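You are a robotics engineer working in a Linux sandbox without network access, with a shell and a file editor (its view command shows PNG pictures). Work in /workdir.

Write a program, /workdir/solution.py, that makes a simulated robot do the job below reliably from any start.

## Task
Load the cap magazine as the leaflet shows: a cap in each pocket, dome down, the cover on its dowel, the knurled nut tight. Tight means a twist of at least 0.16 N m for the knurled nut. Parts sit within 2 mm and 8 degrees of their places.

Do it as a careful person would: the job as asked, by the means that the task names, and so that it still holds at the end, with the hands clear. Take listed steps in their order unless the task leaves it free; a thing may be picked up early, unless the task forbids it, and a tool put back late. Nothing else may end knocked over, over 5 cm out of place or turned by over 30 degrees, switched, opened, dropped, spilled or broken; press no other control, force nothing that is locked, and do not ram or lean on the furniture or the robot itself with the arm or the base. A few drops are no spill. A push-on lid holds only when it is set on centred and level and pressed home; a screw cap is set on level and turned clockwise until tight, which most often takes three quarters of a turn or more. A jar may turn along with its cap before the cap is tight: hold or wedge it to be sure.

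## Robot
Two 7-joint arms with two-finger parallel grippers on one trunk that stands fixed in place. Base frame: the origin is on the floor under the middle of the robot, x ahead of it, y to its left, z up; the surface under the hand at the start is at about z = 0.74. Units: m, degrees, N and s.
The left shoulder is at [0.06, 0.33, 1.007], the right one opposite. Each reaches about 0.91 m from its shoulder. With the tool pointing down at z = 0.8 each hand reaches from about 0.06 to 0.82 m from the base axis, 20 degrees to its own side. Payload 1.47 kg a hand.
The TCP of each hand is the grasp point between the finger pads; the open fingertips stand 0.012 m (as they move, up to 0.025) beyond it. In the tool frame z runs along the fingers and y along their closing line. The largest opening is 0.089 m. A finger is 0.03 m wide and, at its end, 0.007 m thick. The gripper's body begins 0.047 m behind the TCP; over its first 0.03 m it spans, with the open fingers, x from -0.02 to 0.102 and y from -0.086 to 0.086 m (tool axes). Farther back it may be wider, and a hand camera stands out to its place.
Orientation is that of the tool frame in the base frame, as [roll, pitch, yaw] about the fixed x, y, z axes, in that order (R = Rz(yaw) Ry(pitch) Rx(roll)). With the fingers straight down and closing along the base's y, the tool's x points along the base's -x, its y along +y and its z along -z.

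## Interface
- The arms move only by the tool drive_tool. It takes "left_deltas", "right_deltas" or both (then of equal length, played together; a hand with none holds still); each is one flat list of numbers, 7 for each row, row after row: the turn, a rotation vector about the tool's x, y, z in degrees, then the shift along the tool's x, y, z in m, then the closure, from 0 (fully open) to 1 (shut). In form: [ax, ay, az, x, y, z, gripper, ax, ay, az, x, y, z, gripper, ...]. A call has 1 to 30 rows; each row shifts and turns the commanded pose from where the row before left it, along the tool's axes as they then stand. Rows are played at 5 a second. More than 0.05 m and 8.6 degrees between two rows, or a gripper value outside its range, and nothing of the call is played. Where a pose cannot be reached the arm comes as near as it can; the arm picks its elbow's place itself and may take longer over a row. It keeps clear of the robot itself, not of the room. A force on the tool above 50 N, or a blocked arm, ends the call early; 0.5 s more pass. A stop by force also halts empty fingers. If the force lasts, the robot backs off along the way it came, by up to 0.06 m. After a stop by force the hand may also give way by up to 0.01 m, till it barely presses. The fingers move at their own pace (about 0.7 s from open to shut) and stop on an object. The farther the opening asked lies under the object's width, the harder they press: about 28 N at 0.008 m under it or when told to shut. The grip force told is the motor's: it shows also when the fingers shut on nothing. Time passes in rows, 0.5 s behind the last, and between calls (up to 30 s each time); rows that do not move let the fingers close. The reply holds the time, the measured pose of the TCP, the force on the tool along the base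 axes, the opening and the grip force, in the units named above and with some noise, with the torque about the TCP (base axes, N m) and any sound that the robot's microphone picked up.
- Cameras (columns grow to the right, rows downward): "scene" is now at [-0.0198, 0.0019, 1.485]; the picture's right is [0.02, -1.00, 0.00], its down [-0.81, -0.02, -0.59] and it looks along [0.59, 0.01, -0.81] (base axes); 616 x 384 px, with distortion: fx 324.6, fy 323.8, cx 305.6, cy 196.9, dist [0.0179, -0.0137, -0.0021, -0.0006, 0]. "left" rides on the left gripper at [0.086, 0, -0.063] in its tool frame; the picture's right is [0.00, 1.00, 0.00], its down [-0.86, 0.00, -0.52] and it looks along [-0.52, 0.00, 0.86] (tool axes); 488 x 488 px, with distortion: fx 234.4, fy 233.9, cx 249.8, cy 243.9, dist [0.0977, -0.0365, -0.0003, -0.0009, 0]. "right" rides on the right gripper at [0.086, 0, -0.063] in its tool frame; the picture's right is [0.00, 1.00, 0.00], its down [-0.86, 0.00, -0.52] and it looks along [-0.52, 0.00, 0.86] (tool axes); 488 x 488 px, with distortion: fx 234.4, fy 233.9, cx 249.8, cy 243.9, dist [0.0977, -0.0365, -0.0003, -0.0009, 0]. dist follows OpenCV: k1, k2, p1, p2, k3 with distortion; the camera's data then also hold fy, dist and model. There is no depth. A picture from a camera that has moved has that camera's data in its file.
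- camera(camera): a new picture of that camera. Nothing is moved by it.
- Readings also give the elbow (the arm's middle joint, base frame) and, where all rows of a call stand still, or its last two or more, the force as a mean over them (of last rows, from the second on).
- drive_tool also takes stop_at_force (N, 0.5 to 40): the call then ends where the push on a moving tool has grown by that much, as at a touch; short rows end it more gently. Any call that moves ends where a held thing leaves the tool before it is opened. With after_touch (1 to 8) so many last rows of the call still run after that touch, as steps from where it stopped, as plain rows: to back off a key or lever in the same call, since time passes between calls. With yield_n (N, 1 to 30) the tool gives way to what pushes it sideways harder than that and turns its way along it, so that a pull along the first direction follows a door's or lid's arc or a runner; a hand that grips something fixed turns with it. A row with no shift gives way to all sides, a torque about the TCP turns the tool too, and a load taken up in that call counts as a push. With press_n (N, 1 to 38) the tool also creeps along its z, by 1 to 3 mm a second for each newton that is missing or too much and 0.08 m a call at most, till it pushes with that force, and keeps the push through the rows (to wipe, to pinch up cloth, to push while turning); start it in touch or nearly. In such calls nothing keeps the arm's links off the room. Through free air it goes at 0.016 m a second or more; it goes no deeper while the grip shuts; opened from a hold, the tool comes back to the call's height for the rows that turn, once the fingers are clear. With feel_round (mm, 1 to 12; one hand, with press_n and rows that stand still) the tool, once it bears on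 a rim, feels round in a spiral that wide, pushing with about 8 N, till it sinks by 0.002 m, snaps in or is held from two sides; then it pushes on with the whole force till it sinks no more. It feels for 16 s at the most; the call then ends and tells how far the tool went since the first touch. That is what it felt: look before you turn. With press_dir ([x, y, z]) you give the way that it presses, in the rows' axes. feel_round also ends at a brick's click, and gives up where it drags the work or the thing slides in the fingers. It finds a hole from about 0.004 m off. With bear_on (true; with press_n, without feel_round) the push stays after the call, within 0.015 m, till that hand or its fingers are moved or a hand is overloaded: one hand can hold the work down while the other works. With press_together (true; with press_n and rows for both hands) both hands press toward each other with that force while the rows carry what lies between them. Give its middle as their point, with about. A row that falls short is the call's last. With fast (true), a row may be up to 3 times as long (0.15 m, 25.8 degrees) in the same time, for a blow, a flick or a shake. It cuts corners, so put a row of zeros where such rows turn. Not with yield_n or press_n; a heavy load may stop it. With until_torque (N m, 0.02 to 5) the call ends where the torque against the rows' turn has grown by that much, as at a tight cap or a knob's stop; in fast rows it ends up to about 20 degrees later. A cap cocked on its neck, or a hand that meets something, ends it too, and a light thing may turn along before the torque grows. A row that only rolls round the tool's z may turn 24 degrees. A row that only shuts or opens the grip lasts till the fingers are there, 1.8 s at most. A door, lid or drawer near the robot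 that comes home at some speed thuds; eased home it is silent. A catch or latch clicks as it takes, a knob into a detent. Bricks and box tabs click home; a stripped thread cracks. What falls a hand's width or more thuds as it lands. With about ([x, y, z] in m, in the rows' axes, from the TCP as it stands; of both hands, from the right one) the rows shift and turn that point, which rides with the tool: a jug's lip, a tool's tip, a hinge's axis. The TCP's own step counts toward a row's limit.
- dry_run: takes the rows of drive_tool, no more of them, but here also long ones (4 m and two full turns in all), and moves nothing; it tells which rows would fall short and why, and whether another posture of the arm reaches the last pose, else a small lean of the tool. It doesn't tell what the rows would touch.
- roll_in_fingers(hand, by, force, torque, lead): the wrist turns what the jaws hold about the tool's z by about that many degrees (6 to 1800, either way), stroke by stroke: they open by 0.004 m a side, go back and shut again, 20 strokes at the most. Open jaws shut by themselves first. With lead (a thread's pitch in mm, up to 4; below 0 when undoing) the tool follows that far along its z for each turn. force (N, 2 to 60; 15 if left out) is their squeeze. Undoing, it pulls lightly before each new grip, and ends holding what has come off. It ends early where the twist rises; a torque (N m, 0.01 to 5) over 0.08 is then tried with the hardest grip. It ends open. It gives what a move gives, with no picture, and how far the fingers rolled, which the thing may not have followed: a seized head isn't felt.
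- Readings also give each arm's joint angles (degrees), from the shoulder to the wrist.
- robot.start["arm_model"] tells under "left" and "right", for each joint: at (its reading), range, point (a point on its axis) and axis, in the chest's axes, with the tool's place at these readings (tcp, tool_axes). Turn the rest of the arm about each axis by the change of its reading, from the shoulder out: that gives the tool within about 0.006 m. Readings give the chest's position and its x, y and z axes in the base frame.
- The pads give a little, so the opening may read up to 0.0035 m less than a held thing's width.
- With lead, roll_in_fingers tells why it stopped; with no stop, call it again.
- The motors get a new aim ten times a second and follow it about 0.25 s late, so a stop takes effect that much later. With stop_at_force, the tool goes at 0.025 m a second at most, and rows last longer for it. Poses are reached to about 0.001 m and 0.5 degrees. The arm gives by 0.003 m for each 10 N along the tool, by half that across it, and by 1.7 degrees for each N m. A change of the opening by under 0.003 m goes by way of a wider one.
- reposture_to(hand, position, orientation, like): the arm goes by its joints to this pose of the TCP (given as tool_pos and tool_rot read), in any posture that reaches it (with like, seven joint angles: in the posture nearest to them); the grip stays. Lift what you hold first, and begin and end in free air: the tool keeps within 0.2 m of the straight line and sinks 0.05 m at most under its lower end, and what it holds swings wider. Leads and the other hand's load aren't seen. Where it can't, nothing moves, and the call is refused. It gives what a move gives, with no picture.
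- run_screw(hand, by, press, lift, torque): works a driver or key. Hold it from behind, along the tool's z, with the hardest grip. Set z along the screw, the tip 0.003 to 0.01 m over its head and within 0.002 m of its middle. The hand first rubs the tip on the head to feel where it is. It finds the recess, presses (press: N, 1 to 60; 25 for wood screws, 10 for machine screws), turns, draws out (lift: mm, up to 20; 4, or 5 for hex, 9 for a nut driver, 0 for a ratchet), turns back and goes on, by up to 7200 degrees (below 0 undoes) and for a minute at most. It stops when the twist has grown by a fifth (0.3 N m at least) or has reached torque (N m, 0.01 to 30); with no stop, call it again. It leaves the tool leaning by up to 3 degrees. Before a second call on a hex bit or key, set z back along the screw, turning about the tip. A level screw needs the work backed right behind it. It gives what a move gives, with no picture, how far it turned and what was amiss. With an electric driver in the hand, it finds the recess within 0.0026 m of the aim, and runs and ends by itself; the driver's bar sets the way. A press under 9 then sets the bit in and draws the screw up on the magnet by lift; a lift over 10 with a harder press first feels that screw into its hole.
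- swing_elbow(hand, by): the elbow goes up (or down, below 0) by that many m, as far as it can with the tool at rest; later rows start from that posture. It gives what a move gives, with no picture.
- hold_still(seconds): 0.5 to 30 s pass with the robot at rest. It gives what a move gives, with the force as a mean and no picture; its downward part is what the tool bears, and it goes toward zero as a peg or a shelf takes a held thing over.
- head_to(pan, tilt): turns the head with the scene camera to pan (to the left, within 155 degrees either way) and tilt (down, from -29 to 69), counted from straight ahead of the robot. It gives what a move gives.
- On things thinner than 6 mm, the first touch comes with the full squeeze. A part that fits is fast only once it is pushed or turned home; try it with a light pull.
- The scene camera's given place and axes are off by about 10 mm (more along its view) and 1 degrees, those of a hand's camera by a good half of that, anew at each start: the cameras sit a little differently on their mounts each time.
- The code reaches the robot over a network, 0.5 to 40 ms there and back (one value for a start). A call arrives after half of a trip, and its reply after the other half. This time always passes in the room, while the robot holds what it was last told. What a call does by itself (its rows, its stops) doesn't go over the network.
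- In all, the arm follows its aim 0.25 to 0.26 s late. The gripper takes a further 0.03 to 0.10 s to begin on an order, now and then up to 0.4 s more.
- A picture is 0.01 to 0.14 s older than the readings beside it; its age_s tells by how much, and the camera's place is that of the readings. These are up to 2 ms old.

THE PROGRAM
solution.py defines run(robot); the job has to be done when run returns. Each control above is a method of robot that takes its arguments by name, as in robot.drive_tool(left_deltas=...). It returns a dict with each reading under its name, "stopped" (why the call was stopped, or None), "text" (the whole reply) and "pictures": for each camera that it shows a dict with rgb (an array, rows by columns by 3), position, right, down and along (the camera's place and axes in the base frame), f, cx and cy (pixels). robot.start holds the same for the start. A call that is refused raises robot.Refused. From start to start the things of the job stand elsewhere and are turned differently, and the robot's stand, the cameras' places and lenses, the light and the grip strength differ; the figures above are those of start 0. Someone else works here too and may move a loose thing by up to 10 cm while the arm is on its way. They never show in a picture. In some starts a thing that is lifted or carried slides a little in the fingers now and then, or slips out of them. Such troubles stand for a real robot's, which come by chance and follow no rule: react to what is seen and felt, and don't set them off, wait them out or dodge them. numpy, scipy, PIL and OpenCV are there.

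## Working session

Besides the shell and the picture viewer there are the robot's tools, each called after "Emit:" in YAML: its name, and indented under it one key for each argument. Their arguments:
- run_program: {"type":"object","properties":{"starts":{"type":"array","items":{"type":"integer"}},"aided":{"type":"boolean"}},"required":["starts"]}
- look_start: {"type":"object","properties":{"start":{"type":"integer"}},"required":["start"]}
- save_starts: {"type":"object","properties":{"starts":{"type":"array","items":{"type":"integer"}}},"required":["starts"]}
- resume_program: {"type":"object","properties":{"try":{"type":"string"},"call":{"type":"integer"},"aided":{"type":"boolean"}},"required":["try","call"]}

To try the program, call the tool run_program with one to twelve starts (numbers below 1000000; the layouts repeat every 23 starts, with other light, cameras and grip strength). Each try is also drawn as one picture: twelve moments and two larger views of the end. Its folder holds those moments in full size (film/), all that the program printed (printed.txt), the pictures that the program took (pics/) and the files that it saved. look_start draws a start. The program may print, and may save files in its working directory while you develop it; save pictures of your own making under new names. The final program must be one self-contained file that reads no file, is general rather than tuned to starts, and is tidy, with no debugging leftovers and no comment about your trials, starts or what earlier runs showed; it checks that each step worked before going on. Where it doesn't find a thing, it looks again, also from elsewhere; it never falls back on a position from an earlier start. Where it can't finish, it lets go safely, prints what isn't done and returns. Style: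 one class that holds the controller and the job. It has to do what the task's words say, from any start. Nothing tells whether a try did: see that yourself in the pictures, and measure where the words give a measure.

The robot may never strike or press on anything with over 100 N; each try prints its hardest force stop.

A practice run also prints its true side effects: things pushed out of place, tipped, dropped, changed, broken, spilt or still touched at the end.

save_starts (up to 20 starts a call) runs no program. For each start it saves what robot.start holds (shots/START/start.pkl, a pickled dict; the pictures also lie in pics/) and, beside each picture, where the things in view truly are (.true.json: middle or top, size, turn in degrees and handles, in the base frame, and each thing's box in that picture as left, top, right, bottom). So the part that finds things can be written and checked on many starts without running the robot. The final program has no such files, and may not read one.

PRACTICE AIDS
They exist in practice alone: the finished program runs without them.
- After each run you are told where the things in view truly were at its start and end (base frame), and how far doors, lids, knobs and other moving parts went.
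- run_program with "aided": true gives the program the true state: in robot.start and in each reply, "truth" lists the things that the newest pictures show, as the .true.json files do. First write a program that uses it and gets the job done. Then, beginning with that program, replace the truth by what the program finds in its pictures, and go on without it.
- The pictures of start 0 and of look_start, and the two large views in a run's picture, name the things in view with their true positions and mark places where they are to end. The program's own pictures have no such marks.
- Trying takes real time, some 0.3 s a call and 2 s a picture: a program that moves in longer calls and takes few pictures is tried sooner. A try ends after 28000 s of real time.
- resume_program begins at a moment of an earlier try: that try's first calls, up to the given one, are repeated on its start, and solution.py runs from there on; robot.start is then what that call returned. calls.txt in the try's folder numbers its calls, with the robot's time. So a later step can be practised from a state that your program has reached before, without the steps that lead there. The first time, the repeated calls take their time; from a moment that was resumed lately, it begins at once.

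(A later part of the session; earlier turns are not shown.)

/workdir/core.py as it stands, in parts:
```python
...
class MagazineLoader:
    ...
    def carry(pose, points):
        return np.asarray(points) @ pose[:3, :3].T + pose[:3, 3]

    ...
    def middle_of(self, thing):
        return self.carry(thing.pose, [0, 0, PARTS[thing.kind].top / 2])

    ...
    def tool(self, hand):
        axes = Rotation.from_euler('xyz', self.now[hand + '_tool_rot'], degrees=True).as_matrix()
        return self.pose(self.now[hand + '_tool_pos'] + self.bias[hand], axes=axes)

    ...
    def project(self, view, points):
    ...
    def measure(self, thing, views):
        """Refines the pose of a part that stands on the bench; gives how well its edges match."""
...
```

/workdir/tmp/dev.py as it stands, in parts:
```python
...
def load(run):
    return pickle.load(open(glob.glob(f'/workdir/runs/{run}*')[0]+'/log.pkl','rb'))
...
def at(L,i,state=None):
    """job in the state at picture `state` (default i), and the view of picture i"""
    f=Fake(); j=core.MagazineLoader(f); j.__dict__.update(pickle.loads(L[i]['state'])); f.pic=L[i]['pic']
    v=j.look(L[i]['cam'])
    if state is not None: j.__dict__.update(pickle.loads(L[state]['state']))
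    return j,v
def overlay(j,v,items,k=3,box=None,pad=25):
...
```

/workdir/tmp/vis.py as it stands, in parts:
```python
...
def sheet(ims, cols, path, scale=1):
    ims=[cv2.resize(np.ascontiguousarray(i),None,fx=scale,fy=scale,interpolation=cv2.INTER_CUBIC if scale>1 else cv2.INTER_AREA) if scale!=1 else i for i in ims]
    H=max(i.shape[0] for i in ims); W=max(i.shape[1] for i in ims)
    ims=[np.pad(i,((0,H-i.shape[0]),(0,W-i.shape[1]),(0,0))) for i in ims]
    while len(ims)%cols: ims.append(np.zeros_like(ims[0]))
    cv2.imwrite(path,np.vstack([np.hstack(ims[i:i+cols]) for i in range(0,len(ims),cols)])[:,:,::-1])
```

```bash
cd /workdir && sed -n 481,1000p core.py
```

```text
            scaled = least_squares(cost, values / spread, max_nfev=20).x
            values, matched = scaled * spread, (np.abs(misfit(scaled)) < 1).sum() / expected
        return values, matched

    # ------------------------------------------------------------------ finding the magazine

    def spot_magazine(self, view, near, within):
        """The magazine's rough pose: a blue plate round a grey dish."""
        cell = 0.002
        colour, valid, places = self.from_above(view, near, within + 0.12, BENCH_GUESS + PLATE_TOP, cell)
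        blue = np.clip(-self.warmth(colour), 0, 0.15) * valid * (self.warmth(colour) > -0.38)
        origin = self.eye(view)[0]
        dish = (near[:2] - origin[:2]) * (DISH_RIM - PLATE_TOP) / (origin[2] - BENCH_GUESS - DISH_RIM)
        x, y = np.mgrid[-60:61, -60:61] * cell
        best, pose = 0.06, None
        for turn in np.radians(np.arange(-44, 45, 2)):
            across = np.maximum(np.abs(x * np.cos(turn) + y * np.sin(turn) - PLATE_MIDDLE[0]) - PLATE_HALF[0],
                                np.abs(y * np.cos(turn) - x * np.sin(turn)) - PLATE_HALF[1])
            grey, around = np.hypot(x - dish[0], y - dish[1]) < 0.06, (across > 0) & (across < 0.02)
            plate = (across < 0) & ~grey
            kernel = plate / plate.sum() - 0.5 * grey / grey.sum() - 0.5 * around / around.sum()
            score = cv2.filter2D(blue.astype(np.float32), -1, kernel.astype(np.float32))[60:-60, 60:-60]
            if score.max() > best:
                best = score.max()
                at = places[60:-60, 60:-60][np.unravel_index(score.argmax(), score.shape)]
                pose = self.pose([*at[:2], BENCH_GUESS], turn)
        return pose

    def find_magazine(self):
        for pan, tilt in ((0, 52), (20, 48), (-20, 48), (0, 62)):
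            self.ask('head_to', pan=pan, tilt=tilt)
            pose = self.spot_magazine(self.look('scene'), np.array([0.55, 0.0]), 0.35)
            if pose is not None:
                self.magazine = dict.fromkeys(HANDS, pose)
                return
        raise RuntimeError('the magazine was not found')

    def camera_over(self, hand, point, height, roll=0.0, tilt=np.radians(30)):
        """The tool's pose that puts its camera that high over a point."""
        axes = self.attitude(self.bearing(hand, point) + roll, tilt)
        camera = np.array([*point[:2], self.magazine[hand][2, 3] + height])
        return self.within_reach(hand, self.pose(camera - axes @ CAMERA_MOUNT, axes=axes))

    def calibrate(self, hand):
        """Views the magazine from all sides: that gives its pose and the camera's true mount."""
        self.travel(hand, self.camera_over(hand, self.magazine[hand][:3, 3], 0.26))
        views = [self.look(hand)]
        rough = self.spot_magazine(views[0], self.magazine[hand][:3, 3], 0.08)
        if rough is None:
            raise RuntimeError('the %s camera does not see the magazine' % hand)
        self.magazine[hand] = rough
        for roll, tilt, aside, height in ((-60, 0, 0.07, 0.2), (-135, 0, 0.07, 0.2), (-60, 25, 0, 0.22),
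                                          (0, -12, 0.08, 0.19), (60, 25, 0, 0.22), (135, 0, 0.07, 0.2),
                                          (60, 0, 0.07, 0.2)):
            heading = self.bearing(hand, rough[:3, 3]) + np.radians(roll)
            point = rough[:2, 3] + aside * np.array([np.cos(heading), np.sin(heading)])
            self.travel(hand, self.camera_over(hand, point, height, np.radians(roll), np.radians(tilt)))
            views.append(self.look(hand))

        def place(values):
            self.mount_error[hand] = values[4:]
            return rough @ self.pose(values[:3], values[3])

        values, matched = self.fit('magazine', views, place, [0.01, 0.01, 0.005, 0.05] + [0.005] * 3 + [0.01] * 3,
                                   (14, 9, 5, 3, 2))
        self.magazine[hand] = place(values)
        if matched < 0.6:
            raise RuntimeError('the magazine could not be measured with the %s camera' % hand)

    # ------------------------------------------------------------------ finding the parts

    def on_bench(self, hand, point):
        """Whether a loose part can lie at the point: on the bench, before the leaflet."""
        x, y, _ = self.carry(np.linalg.inv(self.magazine[hand]), point)
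        if self.leaflet is not None:
            behind, aside, _ = self.carry(np.linalg.inv(self.leaflet.pose), point)
            if behind > 0 and abs(aside) < self.leaflet.half + 0.04:
                return False
        return -0.42 < x < 0.32 and abs(y) < 0.65

    def blobs(self, view, mask, height):
        """The patches of a mask that lie wholly in view: place, true area and mean colour."""
        origin, axes = self.eye(view)
        count, labels, boxes, middles = cv2.connectedComponentsWithStats(mask.astype(np.uint8))
        found = []
        for label in range(1, count):
            left, top, width, tall, size = boxes[label]
            if size < 10 or min(left, top) < 1 or left + width >= mask.shape[1]:
                continue
            patch = labels[top:top + tall, left:left + width] == label
            hull = cv2.convexHull(np.argwhere(patch)[:, ::-1].astype(np.int32))[:, 0] + [left, top]
            moments = cv2.moments(hull.astype(np.float32))
            if moments['m00'] < 4:
                continue
            at = self.on_level(view, [moments['m10'] / moments['m00'], moments['m01'] / moments['m00']], height)[0]
            depth = (at - origin) @ axes[:, 2]
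            area = moments['m00'] * (depth / view.f) ** 2 * depth / np.linalg.norm(at - origin)
            colour = view.colour[top:top + tall, left:left + width][patch].mean(0)
            if self.on_bench(view.camera, at):
                found.append(Record(at=at, area=area * 1e6, colour=colour, pixels=hull))
        return found

    def sightings(self, view):
        """The loose parts that a hand camera's picture shows, with their rough poses."""
        bench = self.magazine[view.camera][2, 3]
        colour = cv2.GaussianBlur(view.colour, (0, 0), 0.7)
        warmth = self.warmth(colour)
        gold = colour[..., 1] - colour[..., 2] > 0.52 * (colour[..., 0] - colour[..., 2])
        found = []

        def note(kind, at, turn=0.0):
            found.append(Record(kind=kind, pose=self.pose([*at[:2], bench], turn)))

        plate = [[*(PLATE_MIDDLE + (PLATE_HALF + 0.003) * [x, y]), z] for z in (0, PLATE_TOP)
                 for x in np.linspace(-1, 1, 5) for y in np.linspace(-1, 1, 5)]
        plate = self.project(view, self.carry(self.magazine[view.camera], plate)).astype(np.int32)
        blue = cv2.fillConvexPoly((warmth < -0.22).astype(np.uint8), cv2.convexHull(plate), 0)
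        for blob in self.blobs(view, blue, bench + 0.012):
            if 4500 < blob.area < 11500 and blob.colour[2] > 0.7:
                note('rotor', blob.at)
        for blob in self.blobs(view, (warmth > 0.15) & ~gold, bench + 0.012):
            if 120 < blob.area < 900 and blob.colour[1] - blob.colour[2] > 0.12 * (blob.colour[0] - blob.colour[2]):
                note('cap', blob.at)
        yellow = self.blobs(view, (warmth > 0.2) & gold, bench + 0.009)
        bosses = sorted((blob for blob in yellow if 480 < blob.area < 1600),
                        key=lambda blob: -self.warmth(blob.colour))
        eyes = [self.on_level(view, blob.pixels, bench + 0.0045).mean(0) for blob in yellow if 90 < blob.area < 420]
        for boss in bosses:
            mates = [eye for eye in eyes if abs(np.linalg.norm((eye - boss.at)[:2]) - DOWEL_AT) < 0.008]
            if mates and not any(thing.kind == 'cover' for thing in found):
                note('cover', boss.at, np.arctan2(*(mates[0] - boss.at)[1::-1]))
            elif self.warmth(boss.colour) < 0.56 or boss.colour[0] < 1.7:
                note('nut', boss.at)
        spindle = self.magazine[view.camera][:2, 3]
        return [thing for thing in found if np.linalg.norm(thing.pose[:2, 3] - spindle) > 0.085]

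    def update(self, view):
        """Brings the list of loose parts up to date with a picture; gives those that it shows."""
        fresh, seen = self.sightings(view), []
        held = [held.thing for held in self.held.values()]
        for thing in [thing for thing in self.things if not any(thing is other for other in held)]:
            middle = self.middle_of(thing)
            same = [new for new in fresh if new.kind == thing.kind
                    and (thing.kind != 'cap' or np.linalg.norm((self.middle_of(new) - middle)[:2]) < 0.014)]
            if same:
                new = min(same, key=lambda new: np.linalg.norm(self.middle_of(new) - middle))
                fresh = [other for other in fresh if other is not new]
                thing.pose = new.pose
                seen.append(thing)
            elif self.in_view(view, self.carry(thing.pose, self.part_points(thing.kind)), 0.004).all() \
                    and np.linalg.norm(middle - view.position) < 0.4 and not self.overlooked(view, middle):
                self.things = [other for other in self.things if other is not thing]
        self.things += fresh
        return seen + fresh

    def overlooked(self, view, point):
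        """Whether the magazine may stand between the camera and a point."""
        magazine = self.magazine[view.camera]
        return self.behind(view, magazine, self.carry(np.linalg.inv(magazine), [point]), 0.08, 0.075)[0]

    def spot_furniture(self, views):
        """Finds the pale things that stay put: the tray and the foot of the leaflet."""
        magazine, cell = self.magazine[views[0].camera], 0.003
        votes, tries = 0, 0
        for view in views:
            colour, valid, places = self.from_above(view, magazine[:2, 3], 0.6, magazine[2, 3] + 0.008, cell)
            votes = votes + valid * (colour.min(2) > 1.35) * (np.abs(self.warmth(colour)) < 0.17)
            tries = tries + valid
        pale = (votes > 0.6 * tries) & (np.hypot(*(places[..., :2] - magazine[:2, 3]).transpose(2, 0, 1)) > 0.09)
        pale = cv2.morphologyEx(pale.astype(np.uint8), cv2.MORPH_CLOSE, np.ones((3, 3)))
        count, labels = cv2.connectedComponents(pale)
        for label in range(1, count):
            patch = places[labels == label][:, :2]
            if len(patch) * cell ** 2 < 0.005:
                continue
            middle, size, turn = cv2.minAreaRect(patch.astype(np.float32))
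            if max(size) < 0.25 and self.on_bench(views[0].camera, [*middle, 0]) and min(size) > 0.05:
                self.tray = Record(pose=self.pose([*middle, 0], np.radians(turn)), half=np.array(size) / 2 + cell)
            elif max(size) > 0.3 and abs(middle[1] - magazine[1, 3]) < 0.3 and middle[0] > magazine[0, 3]:
                hull = cv2.convexHull(patch.astype(np.float32))[:, 0]
                sides = [(start, end) for start, end in zip(hull, np.roll(hull, -1, 0))
                         if end[1] - start[1] < -abs(end[0] - start[0])]
                start, end = max(sides, key=lambda side: side[0][1] - side[1][1])
                foot = self.pose([*start, 0], np.arctan2(end[0] - start[0], start[1] - end[1]))
                behind, aside, _ = self.carry(np.linalg.inv(foot), np.c_[patch, patch[:, 0] * 0]).T
                ends = np.array([aside[behind < 0.03].min(), aside[behind < 0.03].max()])
                self.leaflet = Record(pose=foot @ self.pose([-cell, ends.mean(), 0]), half=np.ptp(ends) / 2)

    def survey(self, hand, spots=((0.03, 0.0), (-0.02, 0.27), (-0.24, 0.25))):
        """Pictures of the hand's half of the bench, from above."""
        views = []
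        for ahead, aside in spots:
            point = self.carry(self.magazine[hand], [ahead, aside * SIDE[hand], 0])
            self.travel(hand, self.camera_over(hand, point, 0.34))
            views.append(self.look(hand))
        return views

    def pin_turn(self, view, pose):
        """Turns a rotor's pose by whole pockets, so that its two pin holes lie on its y axis."""
        def blue(turn):
            holes = np.vstack([self.ring(0.0015, DISC_TOP, 6, (0, side * PIN_AT)) for side in (1, -1)])
            turned = pose @ self.pose(turn=turn)
            points = self.carry(turned, holes)
            free = ~self.behind(view, turned, holes, 0.015, 0.03) & self.in_view(view, points)
            column, row = self.project(view, points[free]).T
            return map_coordinates(view.blue, [row, column], order=1).mean() if free.any() else np.inf
        return pose @ self.pose(turn=min(np.radians([0, 45, 90, 135]), key=blue))

    def pocket_turn(self, view, pose):
        """Turns a rotor's rough pose till its pockets lie on the dark spots of the picture."""
        points = self.ring(POCKET_AT, DISC_TOP, 96)
        column, row = self.project(view, self.carry(pose, points)).T
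        blue = map_coordinates(view.blue, [row, column], order=1)
        seen = self.in_view(view, self.carry(pose, points))
        wave = ((blue - np.median(blue)) * seen * np.exp(8j * np.arctan2(points[:, 1], points[:, 0]))).sum()
        return pose @ self.pose(turn=np.angle(wave) / 8)

    def measure(self, thing, views):
        """Refines the pose of a part that stands on the bench; gives how well its edges match."""
        rough = self.pocket_turn(views[-1], thing.pose) if thing.kind == 'rotor' else thing.pose

        def place(values):
            return rough @ self.pose(values[:3], values[3])

        values, matched = self.fit(thing.kind, views, place, [0.005, 0.005, 0.0002, 0.1], (7, 4, 2.5, 2))
        thing.pose = self.pin_turn(views[-1], place(values)) if thing.kind == 'rotor' else place(values)
        return matched

    # ------------------------------------------------------------------ planning grips

    def grip_pose(self, thing, heading, tilt):
        """The tool's pose that grips a standing part, its fingers' lowest corner at the part's floor."""
        part, axes = PARTS[thing.kind], self.attitude(heading, tilt)
        toward_corner = np.clip(tilt / np.radians(20), -1, 1) * (0.008 if thing.kind == 'cap' else 0.006)
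        height = part.floor + (0.015 - abs(toward_corner)) * abs(np.sin(tilt))
        pinch = thing.pose[:3, 3] + [0, 0, height]
        return self.pose(pinch - axes @ [-toward_corner, 0, self.tip_length(part.width)], axes=axes)

    def effort(self, hand, tool, points, ignore, above):
        """How awkward a pose is, with the way down to it from above; infinite if it cannot be had."""
        spare, roll = self.strain(hand, tool)
        spare = min(spare, self.strain(hand, self.shifted(tool, [0, 0, above]))[0])
        if spare < 0.012 or abs(roll) > np.radians(150):
            return np.inf
        points = self.carry(tool, points)
        room = self.clearance(hand, points, ignore)
        if room < 0.0008 or points[:, 2].min() < self.magazine[hand][2, 3] + 0.001:
            return np.inf
        return 0.006 / min(room, 0.02) + 0.03 / min(spare, 0.1) + 0.15 * roll ** 2

    def plan(self, thing, goals, hands=HANDS, tilts=(0, 12, 22, 32)):
        """The easiest hand, grip and goal that take a part straight to one of the goals."""
        part, best = PARTS[thing.kind], None
        wide, narrow = self.gripper_points(part.width + 0.012), self.gripper_points(part.width + 0.0045)
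        for hand in hands:
            for tilt in np.radians(tilts):
                grips = [self.grip_pose(thing, heading, tilt) for heading in np.radians(np.arange(0, 360, 15))]
                grips = sorted(((self.effort(hand, grip, wide, thing, 0.05), index, grip)
                                for index, grip in enumerate(grips)))
                for cost, _, grip in grips[:1] if thing.kind in ('cap', 'nut') else grips:
                    cost += 3 * tilt + (0.4 if hand in self.parked else 0)
                    in_tool = np.linalg.inv(grip) @ thing.pose
                    for goal in goals(hand, in_tool) if cost < np.inf else ():
                        if best is None or cost < best.cost:
                            total = cost + self.effort(hand, goal.pose @ np.linalg.inv(in_tool), narrow, thing, 0.06)
                            if total < (np.inf if best is None else best.cost):
                                best = Record(cost=total, hand=hand, heading=self.angles_of(grip)[0],
                                              tilt=tilt, goal=goal)
        return best

    def spun(self, pose, in_tool, heading):
        """A round part's pose, turned about its axis so that the tool that holds it has the heading."""
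        tool = pose @ np.linalg.inv(in_tool)
        return pose @ self.pose(turn=heading - np.arctan2(tool[0, 1], -tool[1, 1]))

    def free_spots(self, thing):
        """Goals on open bench, easy for both hands, to set a part down and take it anew."""
        magazine = self.magazine['left']
        outline = self.ring(PARTS[thing.kind].radius + 0.035 + 0.018 * (thing.kind == 'cover'), 0, 24)
        outline = np.vstack([outline, outline * 0.6, outline * 0.2])
        spots = [np.array([x, y, magazine[2, 3]]) for x in np.arange(0.36, 0.64, 0.025)
                 for y in np.arange(-0.3, 0.31, 0.025)
                 if max(np.hypot(x - 0.06, y - side * 0.33) for side in (1, -1)) < 0.68]
        spots = [spot for spot in spots if self.clearance('left', outline + spot, thing) > 0]
        spots.sort(key=lambda spot: np.linalg.norm(spot - thing.pose[:3, 3]))

        def goals(hand, in_tool):
            for spot in spots[:12:4]:
                for heading in self.bearing(hand, spot) + np.radians([0, -45, 45]):
                    seat = self.pose([*spot[:2], self.magazine[hand][2, 3]])
                    yield Record(pose=self.spun(seat, in_tool, heading), place='bench', entry=0.0)
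        return goals

    # ------------------------------------------------------------------ handling

    def holds(self, hand):
        return -0.0045 < self.opening(hand) - PARTS[self.held[hand].thing.kind].width < 0.002

    def pick(self, thing, plan):
        """Looks at the part twice on the way down to it and grips it; tells whether it is held."""
        hand, part, views = plan.hand, PARTS[thing.kind], []
        expected = thing.pose.copy()
        self.set_fingers(hand, FULL_OPENING)
        for back, above in ((0.03, 0.055), (0.0, part.top - part.floor + 0.016)):
            grip = self.grip_pose(thing, plan.heading, plan.tilt)
            tool = self.shifted(grip, [0, 0, above] - back * grip[:3, 2])
            if views:
                self.set_fingers(hand, part.width + 0.012)
            if not self.travel(hand, self.within_reach(hand, tool, 0.008)):
                return False
            views.append(self.look(hand))
            if len(views) == 1 and not any(thing is other for other in self.update(views[0])):
                return False
            if self.measure(thing, views[-1:]) < 0.5 or not self.still_at(thing, expected):
                return False
            expected = thing.pose.copy()
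        self.measure(thing, views)
        grip = self.grip_pose(thing, plan.heading, plan.tilt)
        over = self.shifted(grip, [0, 0, part.top - part.floor + 0.004])
        self.settle(hand, over, 0.001)
        if self.move(hand, grip, step=0.005, stop_at_force=5) or not self.settle(hand, grip):
            self.move(hand, over)
            return False
        self.set_fingers(hand, 0)
        in_tool = np.linalg.inv(self.tool(hand)) @ thing.pose
        in_tool[1, 3] = 0
        self.held[hand] = Record(thing=thing, in_tool=in_tool)
        if not self.holds(hand):
            self.let_go(hand)
            return False
        self.move(hand, self.shifted(self.tool(hand), [0, 0, 0.02]), step=0.01)
        return True

    def still_at(self, thing, pose):
        return np.linalg.norm((thing.pose - pose)[:2, 3]) < 0.012

    def let_go(self, hand, rise=0.035):
        """Opens the fingers a little and draws them up off the part."""
        held = self.held.pop(hand)
        held.thing.pose = self.tool(hand) @ held.in_tool
        self.set_fingers(hand, PARTS[held.thing.kind].width + 0.0045)
        self.move(hand, self.shifted(self.tool(hand), [0, 0, rise]), step=0.007)

    def check_hold(self, hand, view):
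        """Measures how the part sits in the fingers now; gives how well its edges match."""
        held = self.held[hand]
        start, tip = held.in_tool, self.pose([0, 0, 0.02])

        def in_tool(values):
            slide = self.pose(values[:3], axes=cv2.Rodrigues(np.array([0, values[3], 0]))[0])
            return tip @ slide @ np.linalg.inv(tip) @ start @ self.pose(turn=values[4])

        values, matched = self.fit(held.thing.kind, [view], lambda values: view.tool @ in_tool(values),
                                   [0.001, 0.0003, 0.001, 0.03, 0.02], (7, 4, 2.5, 2))
        self.note('hold', held.thing.kind, values * 1000, matched)
        if held.thing.kind in ('rotor', 'cover'):
            held.in_tool = in_tool(values)
        return matched

    def note(self, *a):
        pass

    def put(self, hand, goal):
        """Carries the held part over the goal and lowers it; tells whether it went all the way."""
        held = self.held[hand]
        entry = self.shifted(goal.pose, [0, 0, goal.entry + 0.003])
        reached = self.travel(hand, self.shifted(entry, [0, 0, 0.012]) @ np.linalg.inv(held.in_tool))
        if not reached or not self.holds(hand):
            return False
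        self.check_hold(hand, self.look(hand))
        to_tool = np.linalg.inv(held.in_tool)
        self.settle(hand, entry @ to_tool, 0.0004)
        sink = 0.0 if goal.place == 'pocket' else 0.002
        stopped = self.move(hand, self.shifted(goal.pose, [0, 0, -sink]) @ to_tool, step=0.003, stop_at_force=6)
        short = (self.tool(hand) @ held.in_tool - goal.pose)[:3, 3]
        self.note('put', goal.place, stopped, short * 1000, self.now[hand + '_wrist_force'])
        return short[2] < 0.002

    def bring(self, find, goals, tilts=(0, 12, 22, 32), done=None):
        """Takes a part to one of its goals, by way of the open bench where one grip will not do."""
        for _ in range(8):
            thing = find()
            plan = self.plan(thing, goals, tilts=tilts) or self.plan(thing, self.free_spots(thing))
            if plan is None:
                raise RuntimeError('the %s cannot be reached' % thing.kind)
            self.note('plan', thing.kind, thing.pose[:2, 3], plan.hand, np.degrees([plan.heading, plan.tilt]), plan.goal.place, plan.cost)
            if not self.pick(thing, plan):
                self.note('pick failed')
                continue
            hand = plan.hand
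            wanted = plan.goal
            choices = [wanted] if wanted.place == 'bench' else list(goals(hand, self.held[hand].in_tool))
            goal = min(choices, key=lambda goal: np.abs(goal.pose - wanted.pose).sum() + 100 * np.abs(goal.pose - wanted.pose)[:3, 3].sum())
            if not self.put(hand, goal):
                raise RuntimeError('put failed')
            if goal.place == 'bench':
                self.let_go(hand)
                continue
            self.things = [other for other in self.things if other is not thing]
            return hand, goal
        raise RuntimeError('the %s could not be put in' % thing.kind)

    def nearest(self, kind):
        for _ in range(2):
            things = [thing for thing in self.things if thing.kind == kind]
            if things:
                return things[0]
            for hand in HANDS:
                for view in self.survey(hand):
                    self.update(view)
        raise RuntimeError('no %s was found' % kind)

    # ------------------------------------------------------------------ the job

    def take_stock(self):
        for hand in HANDS:
            self.park(hand)
        self.find_magazine()
        views = []
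        for hand in HANDS[::-1]:
            self.calibrate(hand)
            views += self.survey(hand)
        self.spot_furniture(views)
        for view in views:
            for thing in self.update(view):
                if thing.kind == 'rotor':
                    self.measure(thing, [view])

    def fit_rotor(self):
        def goals(hand, in_tool):
            for turn in (0, np.pi):
                yield Record(pose=self.magazine[hand] @ self.pose([0, 0, DISH_FLOOR], turn), place='spindle',
                             entry=SPINDLE_TOP - DISH_FLOOR)

        hand, goal = self.bring(lambda: self.nearest('rotor'), goals)
        self.let_go(hand, 0.05)
        self.rotor = self.pose([0, 0, DISH_FLOOR])
        self.look(hand)

    def load_cap(self, pockets):
        def goals(hand, in_tool):
            rotor = self.magazine[hand] @ self.rotor
            lowest = self.carry(np.linalg.inv(in_tool), self.gripper_points(0.016))[:, 2].min()
            for pocket in pockets:
                angle = POCKET_ANGLES[pocket]
                lift = max(0.0005, DISC_TOP + 0.002 - lowest)
                seat = rotor @ self.pose([POCKET_AT * np.cos(angle), POCKET_AT * np.sin(angle), lift])
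                for across in np.radians([90, -90, 80, -80, 100, -100]):
                    yield Record(pose=self.spun(seat, in_tool, self.turn_of(rotor) + angle + across),
                                 place='pocket', pocket=pocket, entry=DISC_TOP - lift)

        hand, goal = self.bring(lambda: self.nearest('cap'), goals)
        self.let_go(hand)
        self.filled.add(goal.pocket)
        self.look(hand)

    def fit_cover(self):
        def goals(hand, in_tool):
            yield Record(pose=self.magazine[hand] @ self.pose([0, 0, DISH_FLOOR + 0.030]), place='spindle',
                         entry=SPINDLE_TOP - DISH_FLOOR - 0.030)

        hand, goal = self.bring(lambda: self.nearest('cover'), goals)
        self.let_go(hand)
        self.covered = True
        self.look(hand)

    def fit_nut(self):
        def goals(hand, in_tool):
            seat = self.magazine[hand] @ self.pose([0, 0, SPINDLE_TOP])
            for heading in self.bearing(hand, seat[:3, 3]) + np.radians([0, -45, 45]):
                yield Record(pose=self.spun(seat, in_tool, heading), place='thread', entry=0.0)

        hand, goal = self.bring(lambda: self.nearest('nut'), goals, tilts=(0,))
        self.look(hand)
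        for _ in range(4):
            reply = self.ask('roll_in_fingers', hand=hand, by=1440, force=20, torque=NUT_TORQUE, lead=THREAD_PITCH)
            self.note('roll', reply['stopped'], {k: v for k, v in reply.items() if not k.startswith(('left', 'right', 'chest', 'head', 'text', 'truth'))}, self.tool(hand)[:3, 3])
            self.look(hand)
            if reply['stopped']:
                break
        self.closure[hand] = 1 - self.opening(hand) / FULL_OPENING
        self.held.pop(hand)
        self.move(hand, self.shifted(self.tool(hand), [0, 0, 0.04]), step=0.01)
        self.look(hand)

    def run(self):
        try:
            self.take_stock()
            self.fit_rotor()
            for group in ({7, 0, 1, 6}, {2, 3, 4, 5}):
                while group - self.filled:
                    self.load_cap(sorted(group - self.filled))
            self.fit_cover()
            self.fit_nut()
        except RuntimeError as trouble:
            print('Not done:', trouble)
        for hand in HANDS:
            self.park(hand)


def run(robot):
    MagazineLoader(robot).run()
```

```bash
cd /workdir && cat tail.py && cat tmp/dev.py && cat tmp/vis.py && ls runs runs/008*/ && cat runs/008*/notes.txt
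```

```text
# ---- development logging
import pickle, time, traceback
np.set_printoptions(suppress=True, precision=3, linewidth=200)
STOP_AFTER = None


class Dev(MagazineLoader):
    def __init__(self, robot):
        super().__init__(robot)
        self.log, self.calls, self.t0, self.lines = [], 0, time.time(), []

    def ask(self, control, **arguments):
        reply = super().ask(control, **arguments)
        self.calls += 1
        odd = {k: v for k, v in reply.items() if not k.startswith(('left', 'right', 'chest', 'head', 'text', 'truth', 'clock', 'pictures', 'stopped', 'taken'))}
        if odd or (reply.get('stopped') and 'stop_at_force' not in arguments):
            self.note('reply', control, reply.get('stopped'), odd)
        return reply

    def note(self, *a):
        self.lines.append(' '.join(str(x) for x in (self.calls, len(self.log), self.now['clock'], *a)))

    def look(self, camera):
        view = super().look(camera)
        stack = [f.name for f in traceback.extract_stack()[-4:-1]]
        state = {k: v for k, v in self.__dict__.items() if k not in ('robot', 'log', 'lines')}
        state['now'] = {k: v for k, v in self.now.items() if k not in ('pictures', 'arm_model', 'text')}
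        self.log.append(dict(cam=camera, stack=stack, pic=self.now['pictures'][camera], state=pickle.dumps(state)))
        return view

    def calibrate(self, hand):
        super().calibrate(hand)
        self.note('calib', hand, self.magazine[hand][:3, 3] * 1000, np.degrees(self.turn_of(self.magazine[hand])).round(2), self.mount_error[hand] * 1000)

    def take_stock(self):
        super().take_stock()
        self.note('tray', self.tray and (self.tray.pose[:2, 3], self.tray.half), 'leaflet', self.leaflet and (self.leaflet.pose[:2, 3], np.degrees(self.turn_of(self.leaflet.pose)).round(), round(self.leaflet.half, 3)))
        self.note('things', [(t.kind, *t.pose[:2, 3].round(3).tolist()) for t in self.things])

    def measure(self, thing, views):
        m = super().measure(thing, views)
        self.note('measure', thing.kind, len(views), (thing.pose[:3, 3] * 1000).round(1), np.degrees(self.turn_of(thing.pose)).round(1), round(m, 2))
        return m


def run(robot):
    job = Dev(robot)
    try:
        job.run()
    except BaseException:
        job.lines.append(traceback.format_exc())
        print(traceback.format_exc()[-600:])
    pickle.dump(job.log, open('log.pkl', 'wb'))
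    open('notes.txt', 'w').write('\n'.join(job.lines) + '\n')
    print('real', round(time.time() - job.t0), 'pics', len(job.log))
import sys, pickle, types, importlib
sys.path.insert(0,'/workdir'); sys.path.insert(0,'/workdir/tmp')
import numpy as np, cv2, glob
import core
from vis import sheet
np.set_printoptions(suppress=True, precision=3, linewidth=200)
def load(run):
    return pickle.load(open(glob.glob(f'/workdir/runs/{run}*')[0]+'/log.pkl','rb'))
class Fake:
    start={}
    def camera(s,camera): return {'pictures':{camera:s.pic}}
def at(L,i,state=None):
    """job in the state at picture `state` (default i), and the view of picture i"""
    f=Fake(); j=core.MagazineLoader(f); j.__dict__.update(pickle.loads(L[i]['state'])); f.pic=L[i]['pic']
    v=j.look(L[i]['cam'])
    if state is not None: j.__dict__.update(pickle.loads(L[state]['state']))
    return j,v
def overlay(j,v,items,k=3,box=None,pad=25):
    im=cv2.resize(v.rgb,None,fx=k,fy=k,interpolation=cv2.INTER_CUBIC); allp=[]
    for kind,pose in items:
        p,n=j.edges_of(kind,v,pose); uv=j.project(v,j.carry(pose,p)); allp.append(uv)
        for u in uv: cv2.circle(im,tuple(np.round((u+.5)*k-.5).astype(int)),1,(0,255,0),-1)
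    if box is None:
        uv=np.vstack(allp); box=np.clip([*(uv.min(0)-pad),*(uv.max(0)+pad)],0,488).astype(int)
    return im[box[1]*k:box[3]*k,box[0]*k:box[2]*k]
import numpy as np, cv2, pickle
from scipy.spatial.transform import Rotation as Rot
def load(run): return pickle.load(open(f'/workdir/runs/{run}/log.pkl','rb'))
def sheet(ims, cols, path, scale=1):
    ims=[cv2.resize(np.ascontiguousarray(i),None,fx=scale,fy=scale,interpolation=cv2.INTER_CUBIC if scale>1 else cv2.INTER_AREA) if scale!=1 else i for i in ims]
    H=max(i.shape[0] for i in ims); W=max(i.shape[1] for i in ims)
    ims=[np.pad(i,((0,H-i.shape[0]),(0,W-i.shape[1]),(0,0))) for i in ims]
    while len(ims)%cols: ims.append(np.zeros_like(ims[0]))
    cv2.imwrite(path,np.vstack([np.hstack(ims[i:i+cols]) for i in range(0,len(ims),cols)])[:,:,::-1])
runs:
002_start1
004_start0
005_start0
006_start0
007_start0
008_start0

runs/008_start0/:
calls.txt
film
film.png
log.pkl
notes.txt
pics
printed.txt
solution.py
20 9 35.9 calib right [574.741  -0.243 739.421] 0.2 [-0.359  6.511 -2.5    6.832 -2.315 -6.301]
43 20 74.3 calib left [574.175   0.426 740.051] 0.08 [-0.984 -0.932 -5.803  1.509  1.829  5.8  ]
49 23 83.3 measure rotor 1 [368.2 114.1 740. ] 20.4 0.91
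49 23 83.3 measure rotor 1 [369.5 113.7 740.1] 20.5 0.66
49 23 83.3 tray (array([ 0.561, -0.233]), array([0.049, 0.088])) leaflet (array([0.821, 0.02 ]), np.float64(-1.0), np.float64(0.215))
49 23 83.3 things [('cap', 0.585, 0.124), ('cap', 0.726, -0.135), ('cap', 0.661, -0.27), ('cap', 0.439, -0.026), ('cap', 0.39, -0.135), ('cap', 0.42, -0.24), ('nut', 0.759, 0.013), ('cap', 0.618, -0.399), ('cap', 0.347, -0.23), ('rotor', 0.369, 0.114), ('cover', 0.517, 0.391)]
49 23 83.3 plan rotor [0.369 0.114] left [-30.   0.] spindle 1.5372128928623816
51 24 87.0 measure rotor 1 [368.4 114.1 740.2] 20.7 0.89
54 25 89.7 measure rotor 1 [368.2 114.1 740.3] 20.8 0.88
54 25 89.7 measure rotor 2 [368.4 114.1 740.4] 20.7 0.86
67 26 102.8 hold rotor [-0.104  0.139 -0.009 -2.885 -5.756] 0.8650793650793651
73 26 111.5 put spindle None [-0.216  0.225 -0.373] [-1.5, 0.7, 1.4]
76 27 114.5 plan cap [0.585 0.124] left [-75.   0.] pocket 4.076596323814261
79 28 118.0 measure cap 1 [580.9 126.1 740. ] -4.8 0.94
82 29 120.7 measure cap 1 [580.8 126.5 740. ] -6.3 0.92
82 29 120.7 measure cap 2 [580.8 126.3 740. ] -9.5 0.96
94 30 132.3 hold cap [ -1.632   0.346   1.479 -49.317  -0.711] 0.7083333333333334
100 30 137.7 put pocket None [-0.425  0.378  0.234] [-1.0, 0.3, -0.6]
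103 31 140.3 plan cap [ 0.726 -0.135] right [15. 12.] pocket 4.9999882018368265
107 32 150.3 measure cap 1 [ 723.2 -133.5  739.4] 0.8 0.58
110 33 153.2 measure cap 1 [ 722.4 -133.9  739.4] 2.9 0.85
110 33 153.2 measure cap 2 [ 722.5 -133.8  739.4] 5.5 0.76
122 34 165.1 hold cap [ -0.686   0.038   1.166 -61.47   -0.529] 0.7916666666666666
128 34 170.4 put pocket None [-0.469 -0.089 -0.712] [0.1, 0.4, -0.3]
131 35 173.4 plan cap [ 0.661 -0.27 ] right [0. 0.] pocket 4.011672363511211
134 36 177.6 measure cap 1 [ 659.  -267.3  739.4] 10.1 0.94
137 37 180.5 measure cap 1 [ 658.1 -267.4  739.4] 13.2 0.94
137 37 180.5 measure cap 2 [ 658.4 -267.4  739.5] 10.3 0.84
146 38 190.2 hold cap [ -1.074   0.052   0.462 -18.167  -0.011] 0.5625
152 38 195.8 put pocket stopped in row 5 (right hand): the force on the tool changed by as much as was asked; the commanded pose now lies on the row's line, as far along as the tool got [ 0.385 -0.043  4.985] [-0.3, 0.1, 0.5]
```

```bash
cd /workdir && cat > tmp/a1.py <<'E'
from dev import *
L=load('008')
ims=[]
for i in (27,30,31,34,35,38):
    j,v=at(L,i-1 if False else i-0) if i<len(L) else (None,None)
    if j is None: continue
    print(i,L[i]['stack'],L[i]['cam'])
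for i in range(26,len(L)): print(i,L[i]['stack'],L[i]['cam'])
ims=[L[i]['pic']['rgb'] for i in (26,29,30,33,34,37)]
sheet(ims,3,'tmp/o.png',1.3)
E
cd tmp && python a1.py; cd ..; mv tmp/tmp/o.png tmp/o.png 2>/dev/null; sed -i "s#'tmp/o.png'#'/workdir/tmp/o.png'#" tmp/a1.py; cd tmp; python a1.py >/dev/null; tail -20 ../runs/008_start0/calls.txt | cut -c1-300
```

```text
27 ['load_cap', 'bring', 'pick'] left
30 ['run', 'run', 'load_cap'] left
31 ['load_cap', 'bring', 'pick'] right
34 ['run', 'run', 'load_cap'] right
35 ['load_cap', 'bring', 'pick'] right
26 ['run', 'run', 'fit_rotor'] left
27 ['load_cap', 'bring', 'pick'] left
28 ['load_cap', 'bring', 'pick'] left
29 ['load_cap', 'bring', 'put'] left
30 ['run', 'run', 'load_cap'] left
31 ['load_cap', 'bring', 'pick'] right
32 ['load_cap', 'bring', 'pick'] right
33 ['load_cap', 'bring', 'put'] right
34 ['run', 'run', 'load_cap'] right
35 ['load_cap', 'bring', 'pick'] right
36 ['load_cap', 'bring', 'pick'] right
37 ['load_cap', 'bring', 'put'] right
135 179.0 s drive_tool
136 180.5 s drive_tool
137 180.5 s camera
138 181.5 s drive_tool
139 182.2 s drive_tool
140 183.3 s drive_tool
141 184.0 s drive_tool
142 184.7 s drive_tool
143 185.7 s drive_tool
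144 186.9 s drive_tool
145 190.2 s drive_tool
146 190.3 s camera
147 191.2 s drive_tool
148 191.9 s drive_tool
149 192.6 s drive_tool
150 193.3 s drive_tool
151 194.1 s drive_tool
152 195.8 s drive_tool
153 200.8 s drive_tool
154 201.6 s reposture_to
```

View /workdir/tmp/o.png

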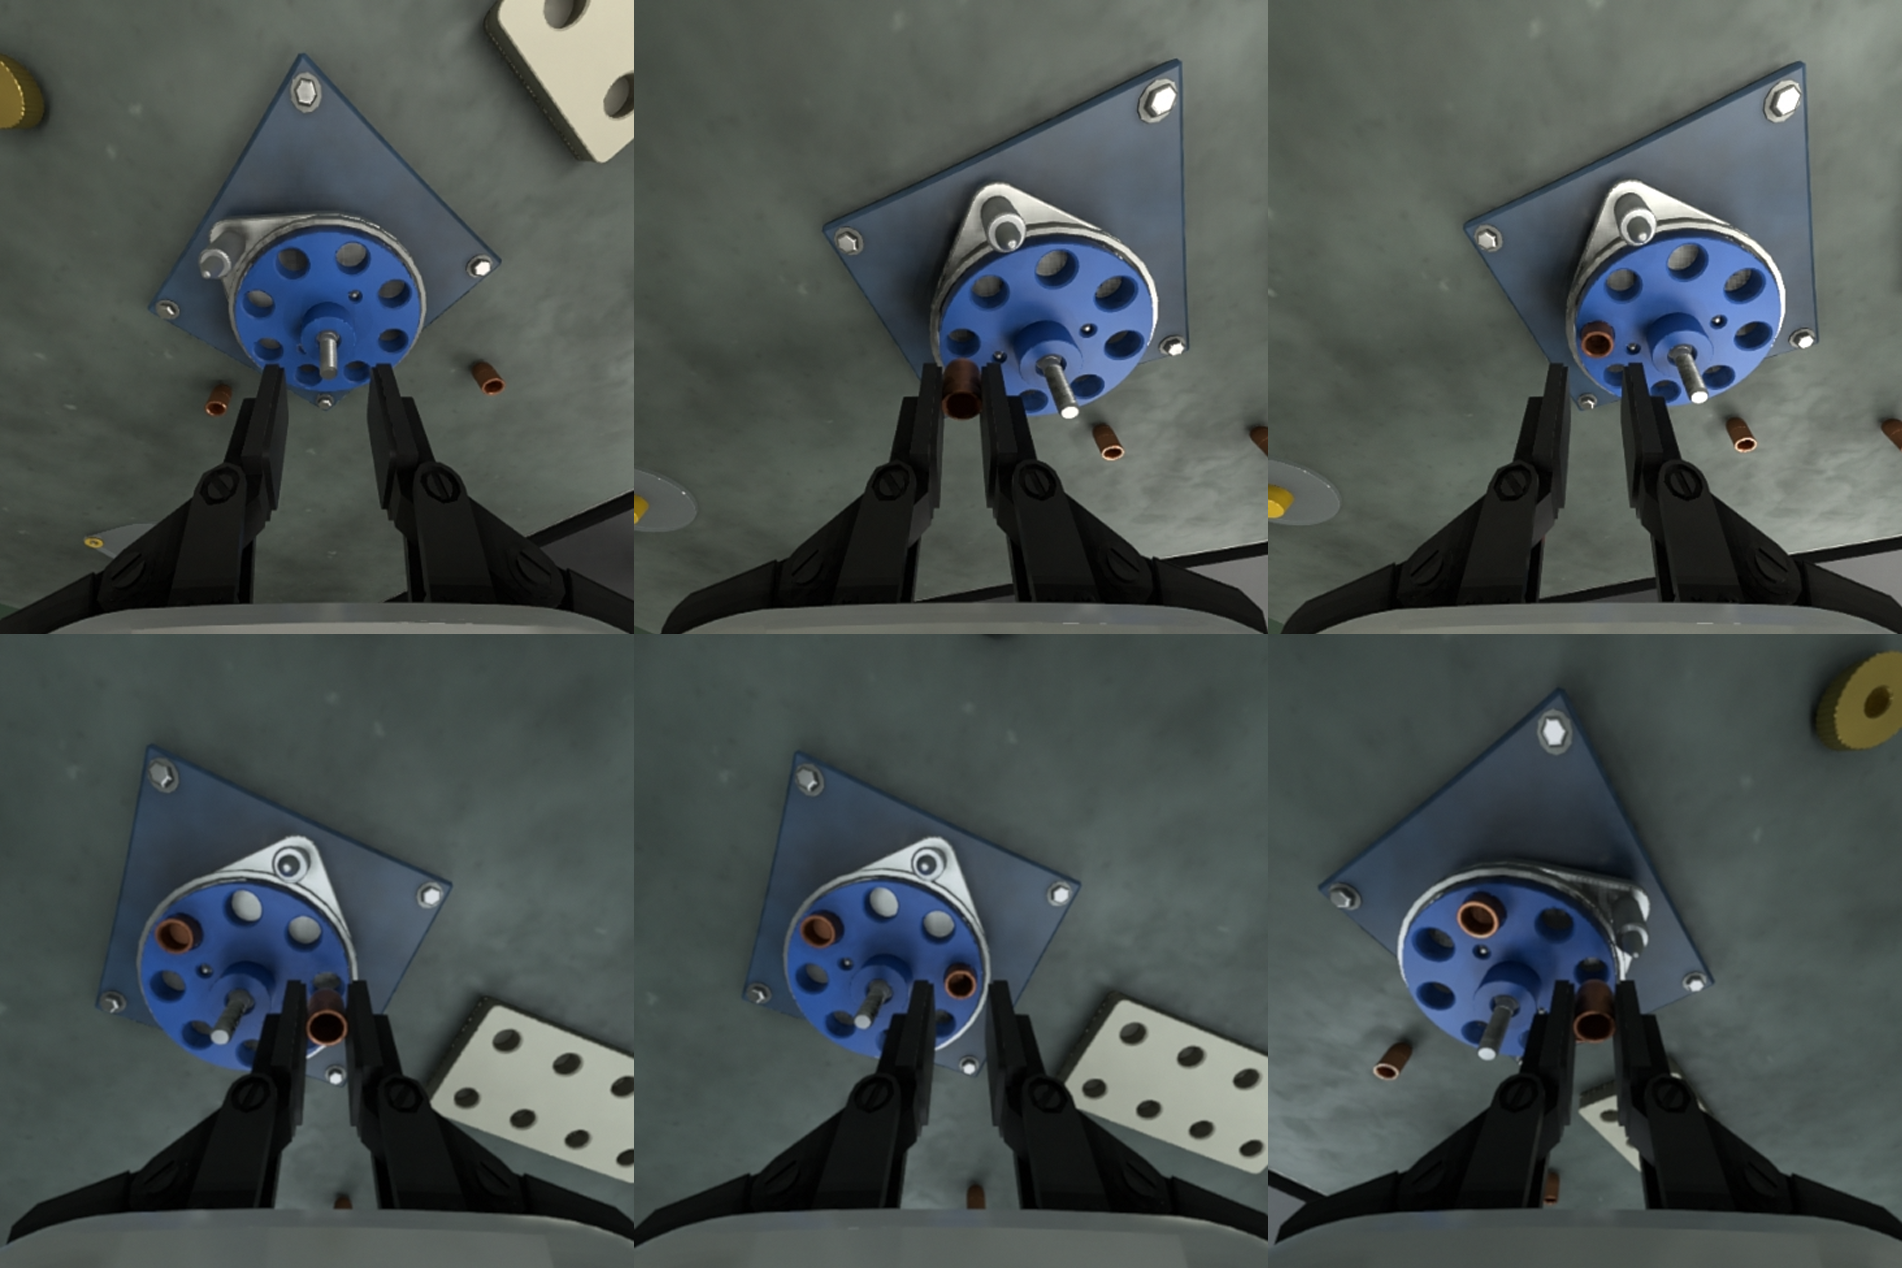

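```bash
cd /workdir/tmp && cat > a2.py <<'E'
from dev import *
L=load('008')
ims=[]
truth={27:(.582,.125),31:(.724,-.133),35:(.660,-.267)}
for i in (27,28,31,32,35,36):
    j,v=at(L,i)
    t0=truth[i if i in truth else i-1]
    th=min([t for t in j.things if t.kind=='cap'],key=lambda t:np.linalg.norm(t.pose[:2,3]-t0))
    m=j.measure(th,[v]); print(i,th.pose[:3,3]*1000,m)
    uv=j.project(v,j.middle_of(th))[0].astype(int)
    box=[uv[0]-35,uv[1]-35,uv[0]+35,uv[1]+35]
    ims.append(overlay(j,v,[('cap',th.pose)],k=6,box=box))
for i in (29,33,37):
    j,v=at(L,i); h=list(j.held.values())[0]
    pose=v.tool@h.in_tool
    uv=j.project(v,j.carry(pose,[0,0,.0115]))[0].astype(int)
    box=[uv[0]-35,uv[1]-35,uv[0]+35,uv[1]+35]
    ims.append(overlay(j,v,[('cap',pose)],k=6,box=box))
ims=[np.clip((im/255.)**.6*255,0,255).astype(np.uint8) for im in ims]
sheet(ims,3,'/workdir/tmp/o.png',1)
E
python a2.py; python - <<'E'
import json,glob
for f in sorted(glob.glob('/workdir/shots/0/pics/*scene.true.json')):
    d=json.load(open(f))
    print(json.dumps(d)[:2500])
E
```

```text
27 [580.902 126.084 740.026] 0.9583333333333334
28 [580.845 126.485 739.956] 0.9166666666666666
31 [ 723.385 -133.398  740.048] 0.5833333333333334
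32 [ 722.424 -133.944  739.399] 0.8541666666666666
35 [ 659.331 -267.322  740.035] 0.9375
36 [ 658.11  -267.443  739.363] 0.9375
{"time_s": 0.0, "things": [{"name": "blue rotor", "centre": [0.369, 0.114, 0.755], "size": [0.101, 0.101, 0.03], "yaw": -70.0, "tilt": 0, "foot_top_z": [0.74, 0.77], "box": [246, 217, 287, 255]}, {"name": "clear cover", "centre": [0.525, 0.392, 0.748], "size": [0.11, 0.131, 0.016], "yaw": -71.0, "tilt": 0, "foot_top_z": [0.74, 0.756], "box": [152, 169, 193, 206]}, {"name": "domed copper cap", "centre": [0.346, -0.231, 0.751], "size": [0.016, 0.016, 0.023], "yaw": 30.0, "tilt": 0, "foot_top_z": [0.74, 0.763], "box": [402, 240, 411, 249]}, {"name": "domed copper cap", "centre": [0.613, -0.398, 0.751], "size": [0.016, 0.016, 0.023], "yaw": 72.0, "tilt": 0, "foot_top_z": [0.74, 0.763], "box": [447, 158, 454, 166]}, {"name": "domed copper cap", "centre": [0.422, -0.237, 0.751], "size": [0.016, 0.016, 0.023], "yaw": -102.0, "tilt": 0, "foot_top_z": [0.74, 0.763], "box": [401, 214, 408, 223]}, {"name": "domed copper cap", "centre": [0.724, -0.133, 0.751], "size": [0.016, 0.016, 0.023], "yaw": 107.0, "tilt": 0, "foot_top_z": [0.74, 0.763], "box": [353, 131, 359, 139]}, {"name": "domed copper cap", "centre": [0.582, 0.125, 0.751], "size": [0.016, 0.016, 0.023], "yaw": 38.0, "tilt": 0, "foot_top_z": [0.74, 0.763], "box": [265, 165, 272, 173]}, {"name": "domed copper cap", "centre": [0.438, -0.023, 0.751], "size": [0.016, 0.016, 0.023], "yaw": 162.0, "tilt": 0, "foot_top_z": [0.74, 0.763], "box": [317, 208, 324, 217]}, {"name": "domed copper cap", "centre": [0.66, -0.267, 0.751], "size": [0.016, 0.016, 0.023], "yaw": -2.0, "tilt": 0, "foot_top_z": [0.74, 0.763], "box": [399, 146, 406, 154]}, {"name": "domed copper cap", "centre": [0.393, -0.134, 0.751], "size":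 [0.016, 0.016, 0.023], "yaw": -1.0, "tilt": 0, "foot_top_z": [0.74, 0.763], "box": [361, 223, 369, 232]}, {"name": "knurled nut", "centre": [0.756, 0.016, 0.749], "size": [0.03, 0.03, 0.018], "yaw": -54.0, "tilt": 0, "foot_top_z": [0.74, 0.758], "box": [303, 123, 313, 132]}]}
```

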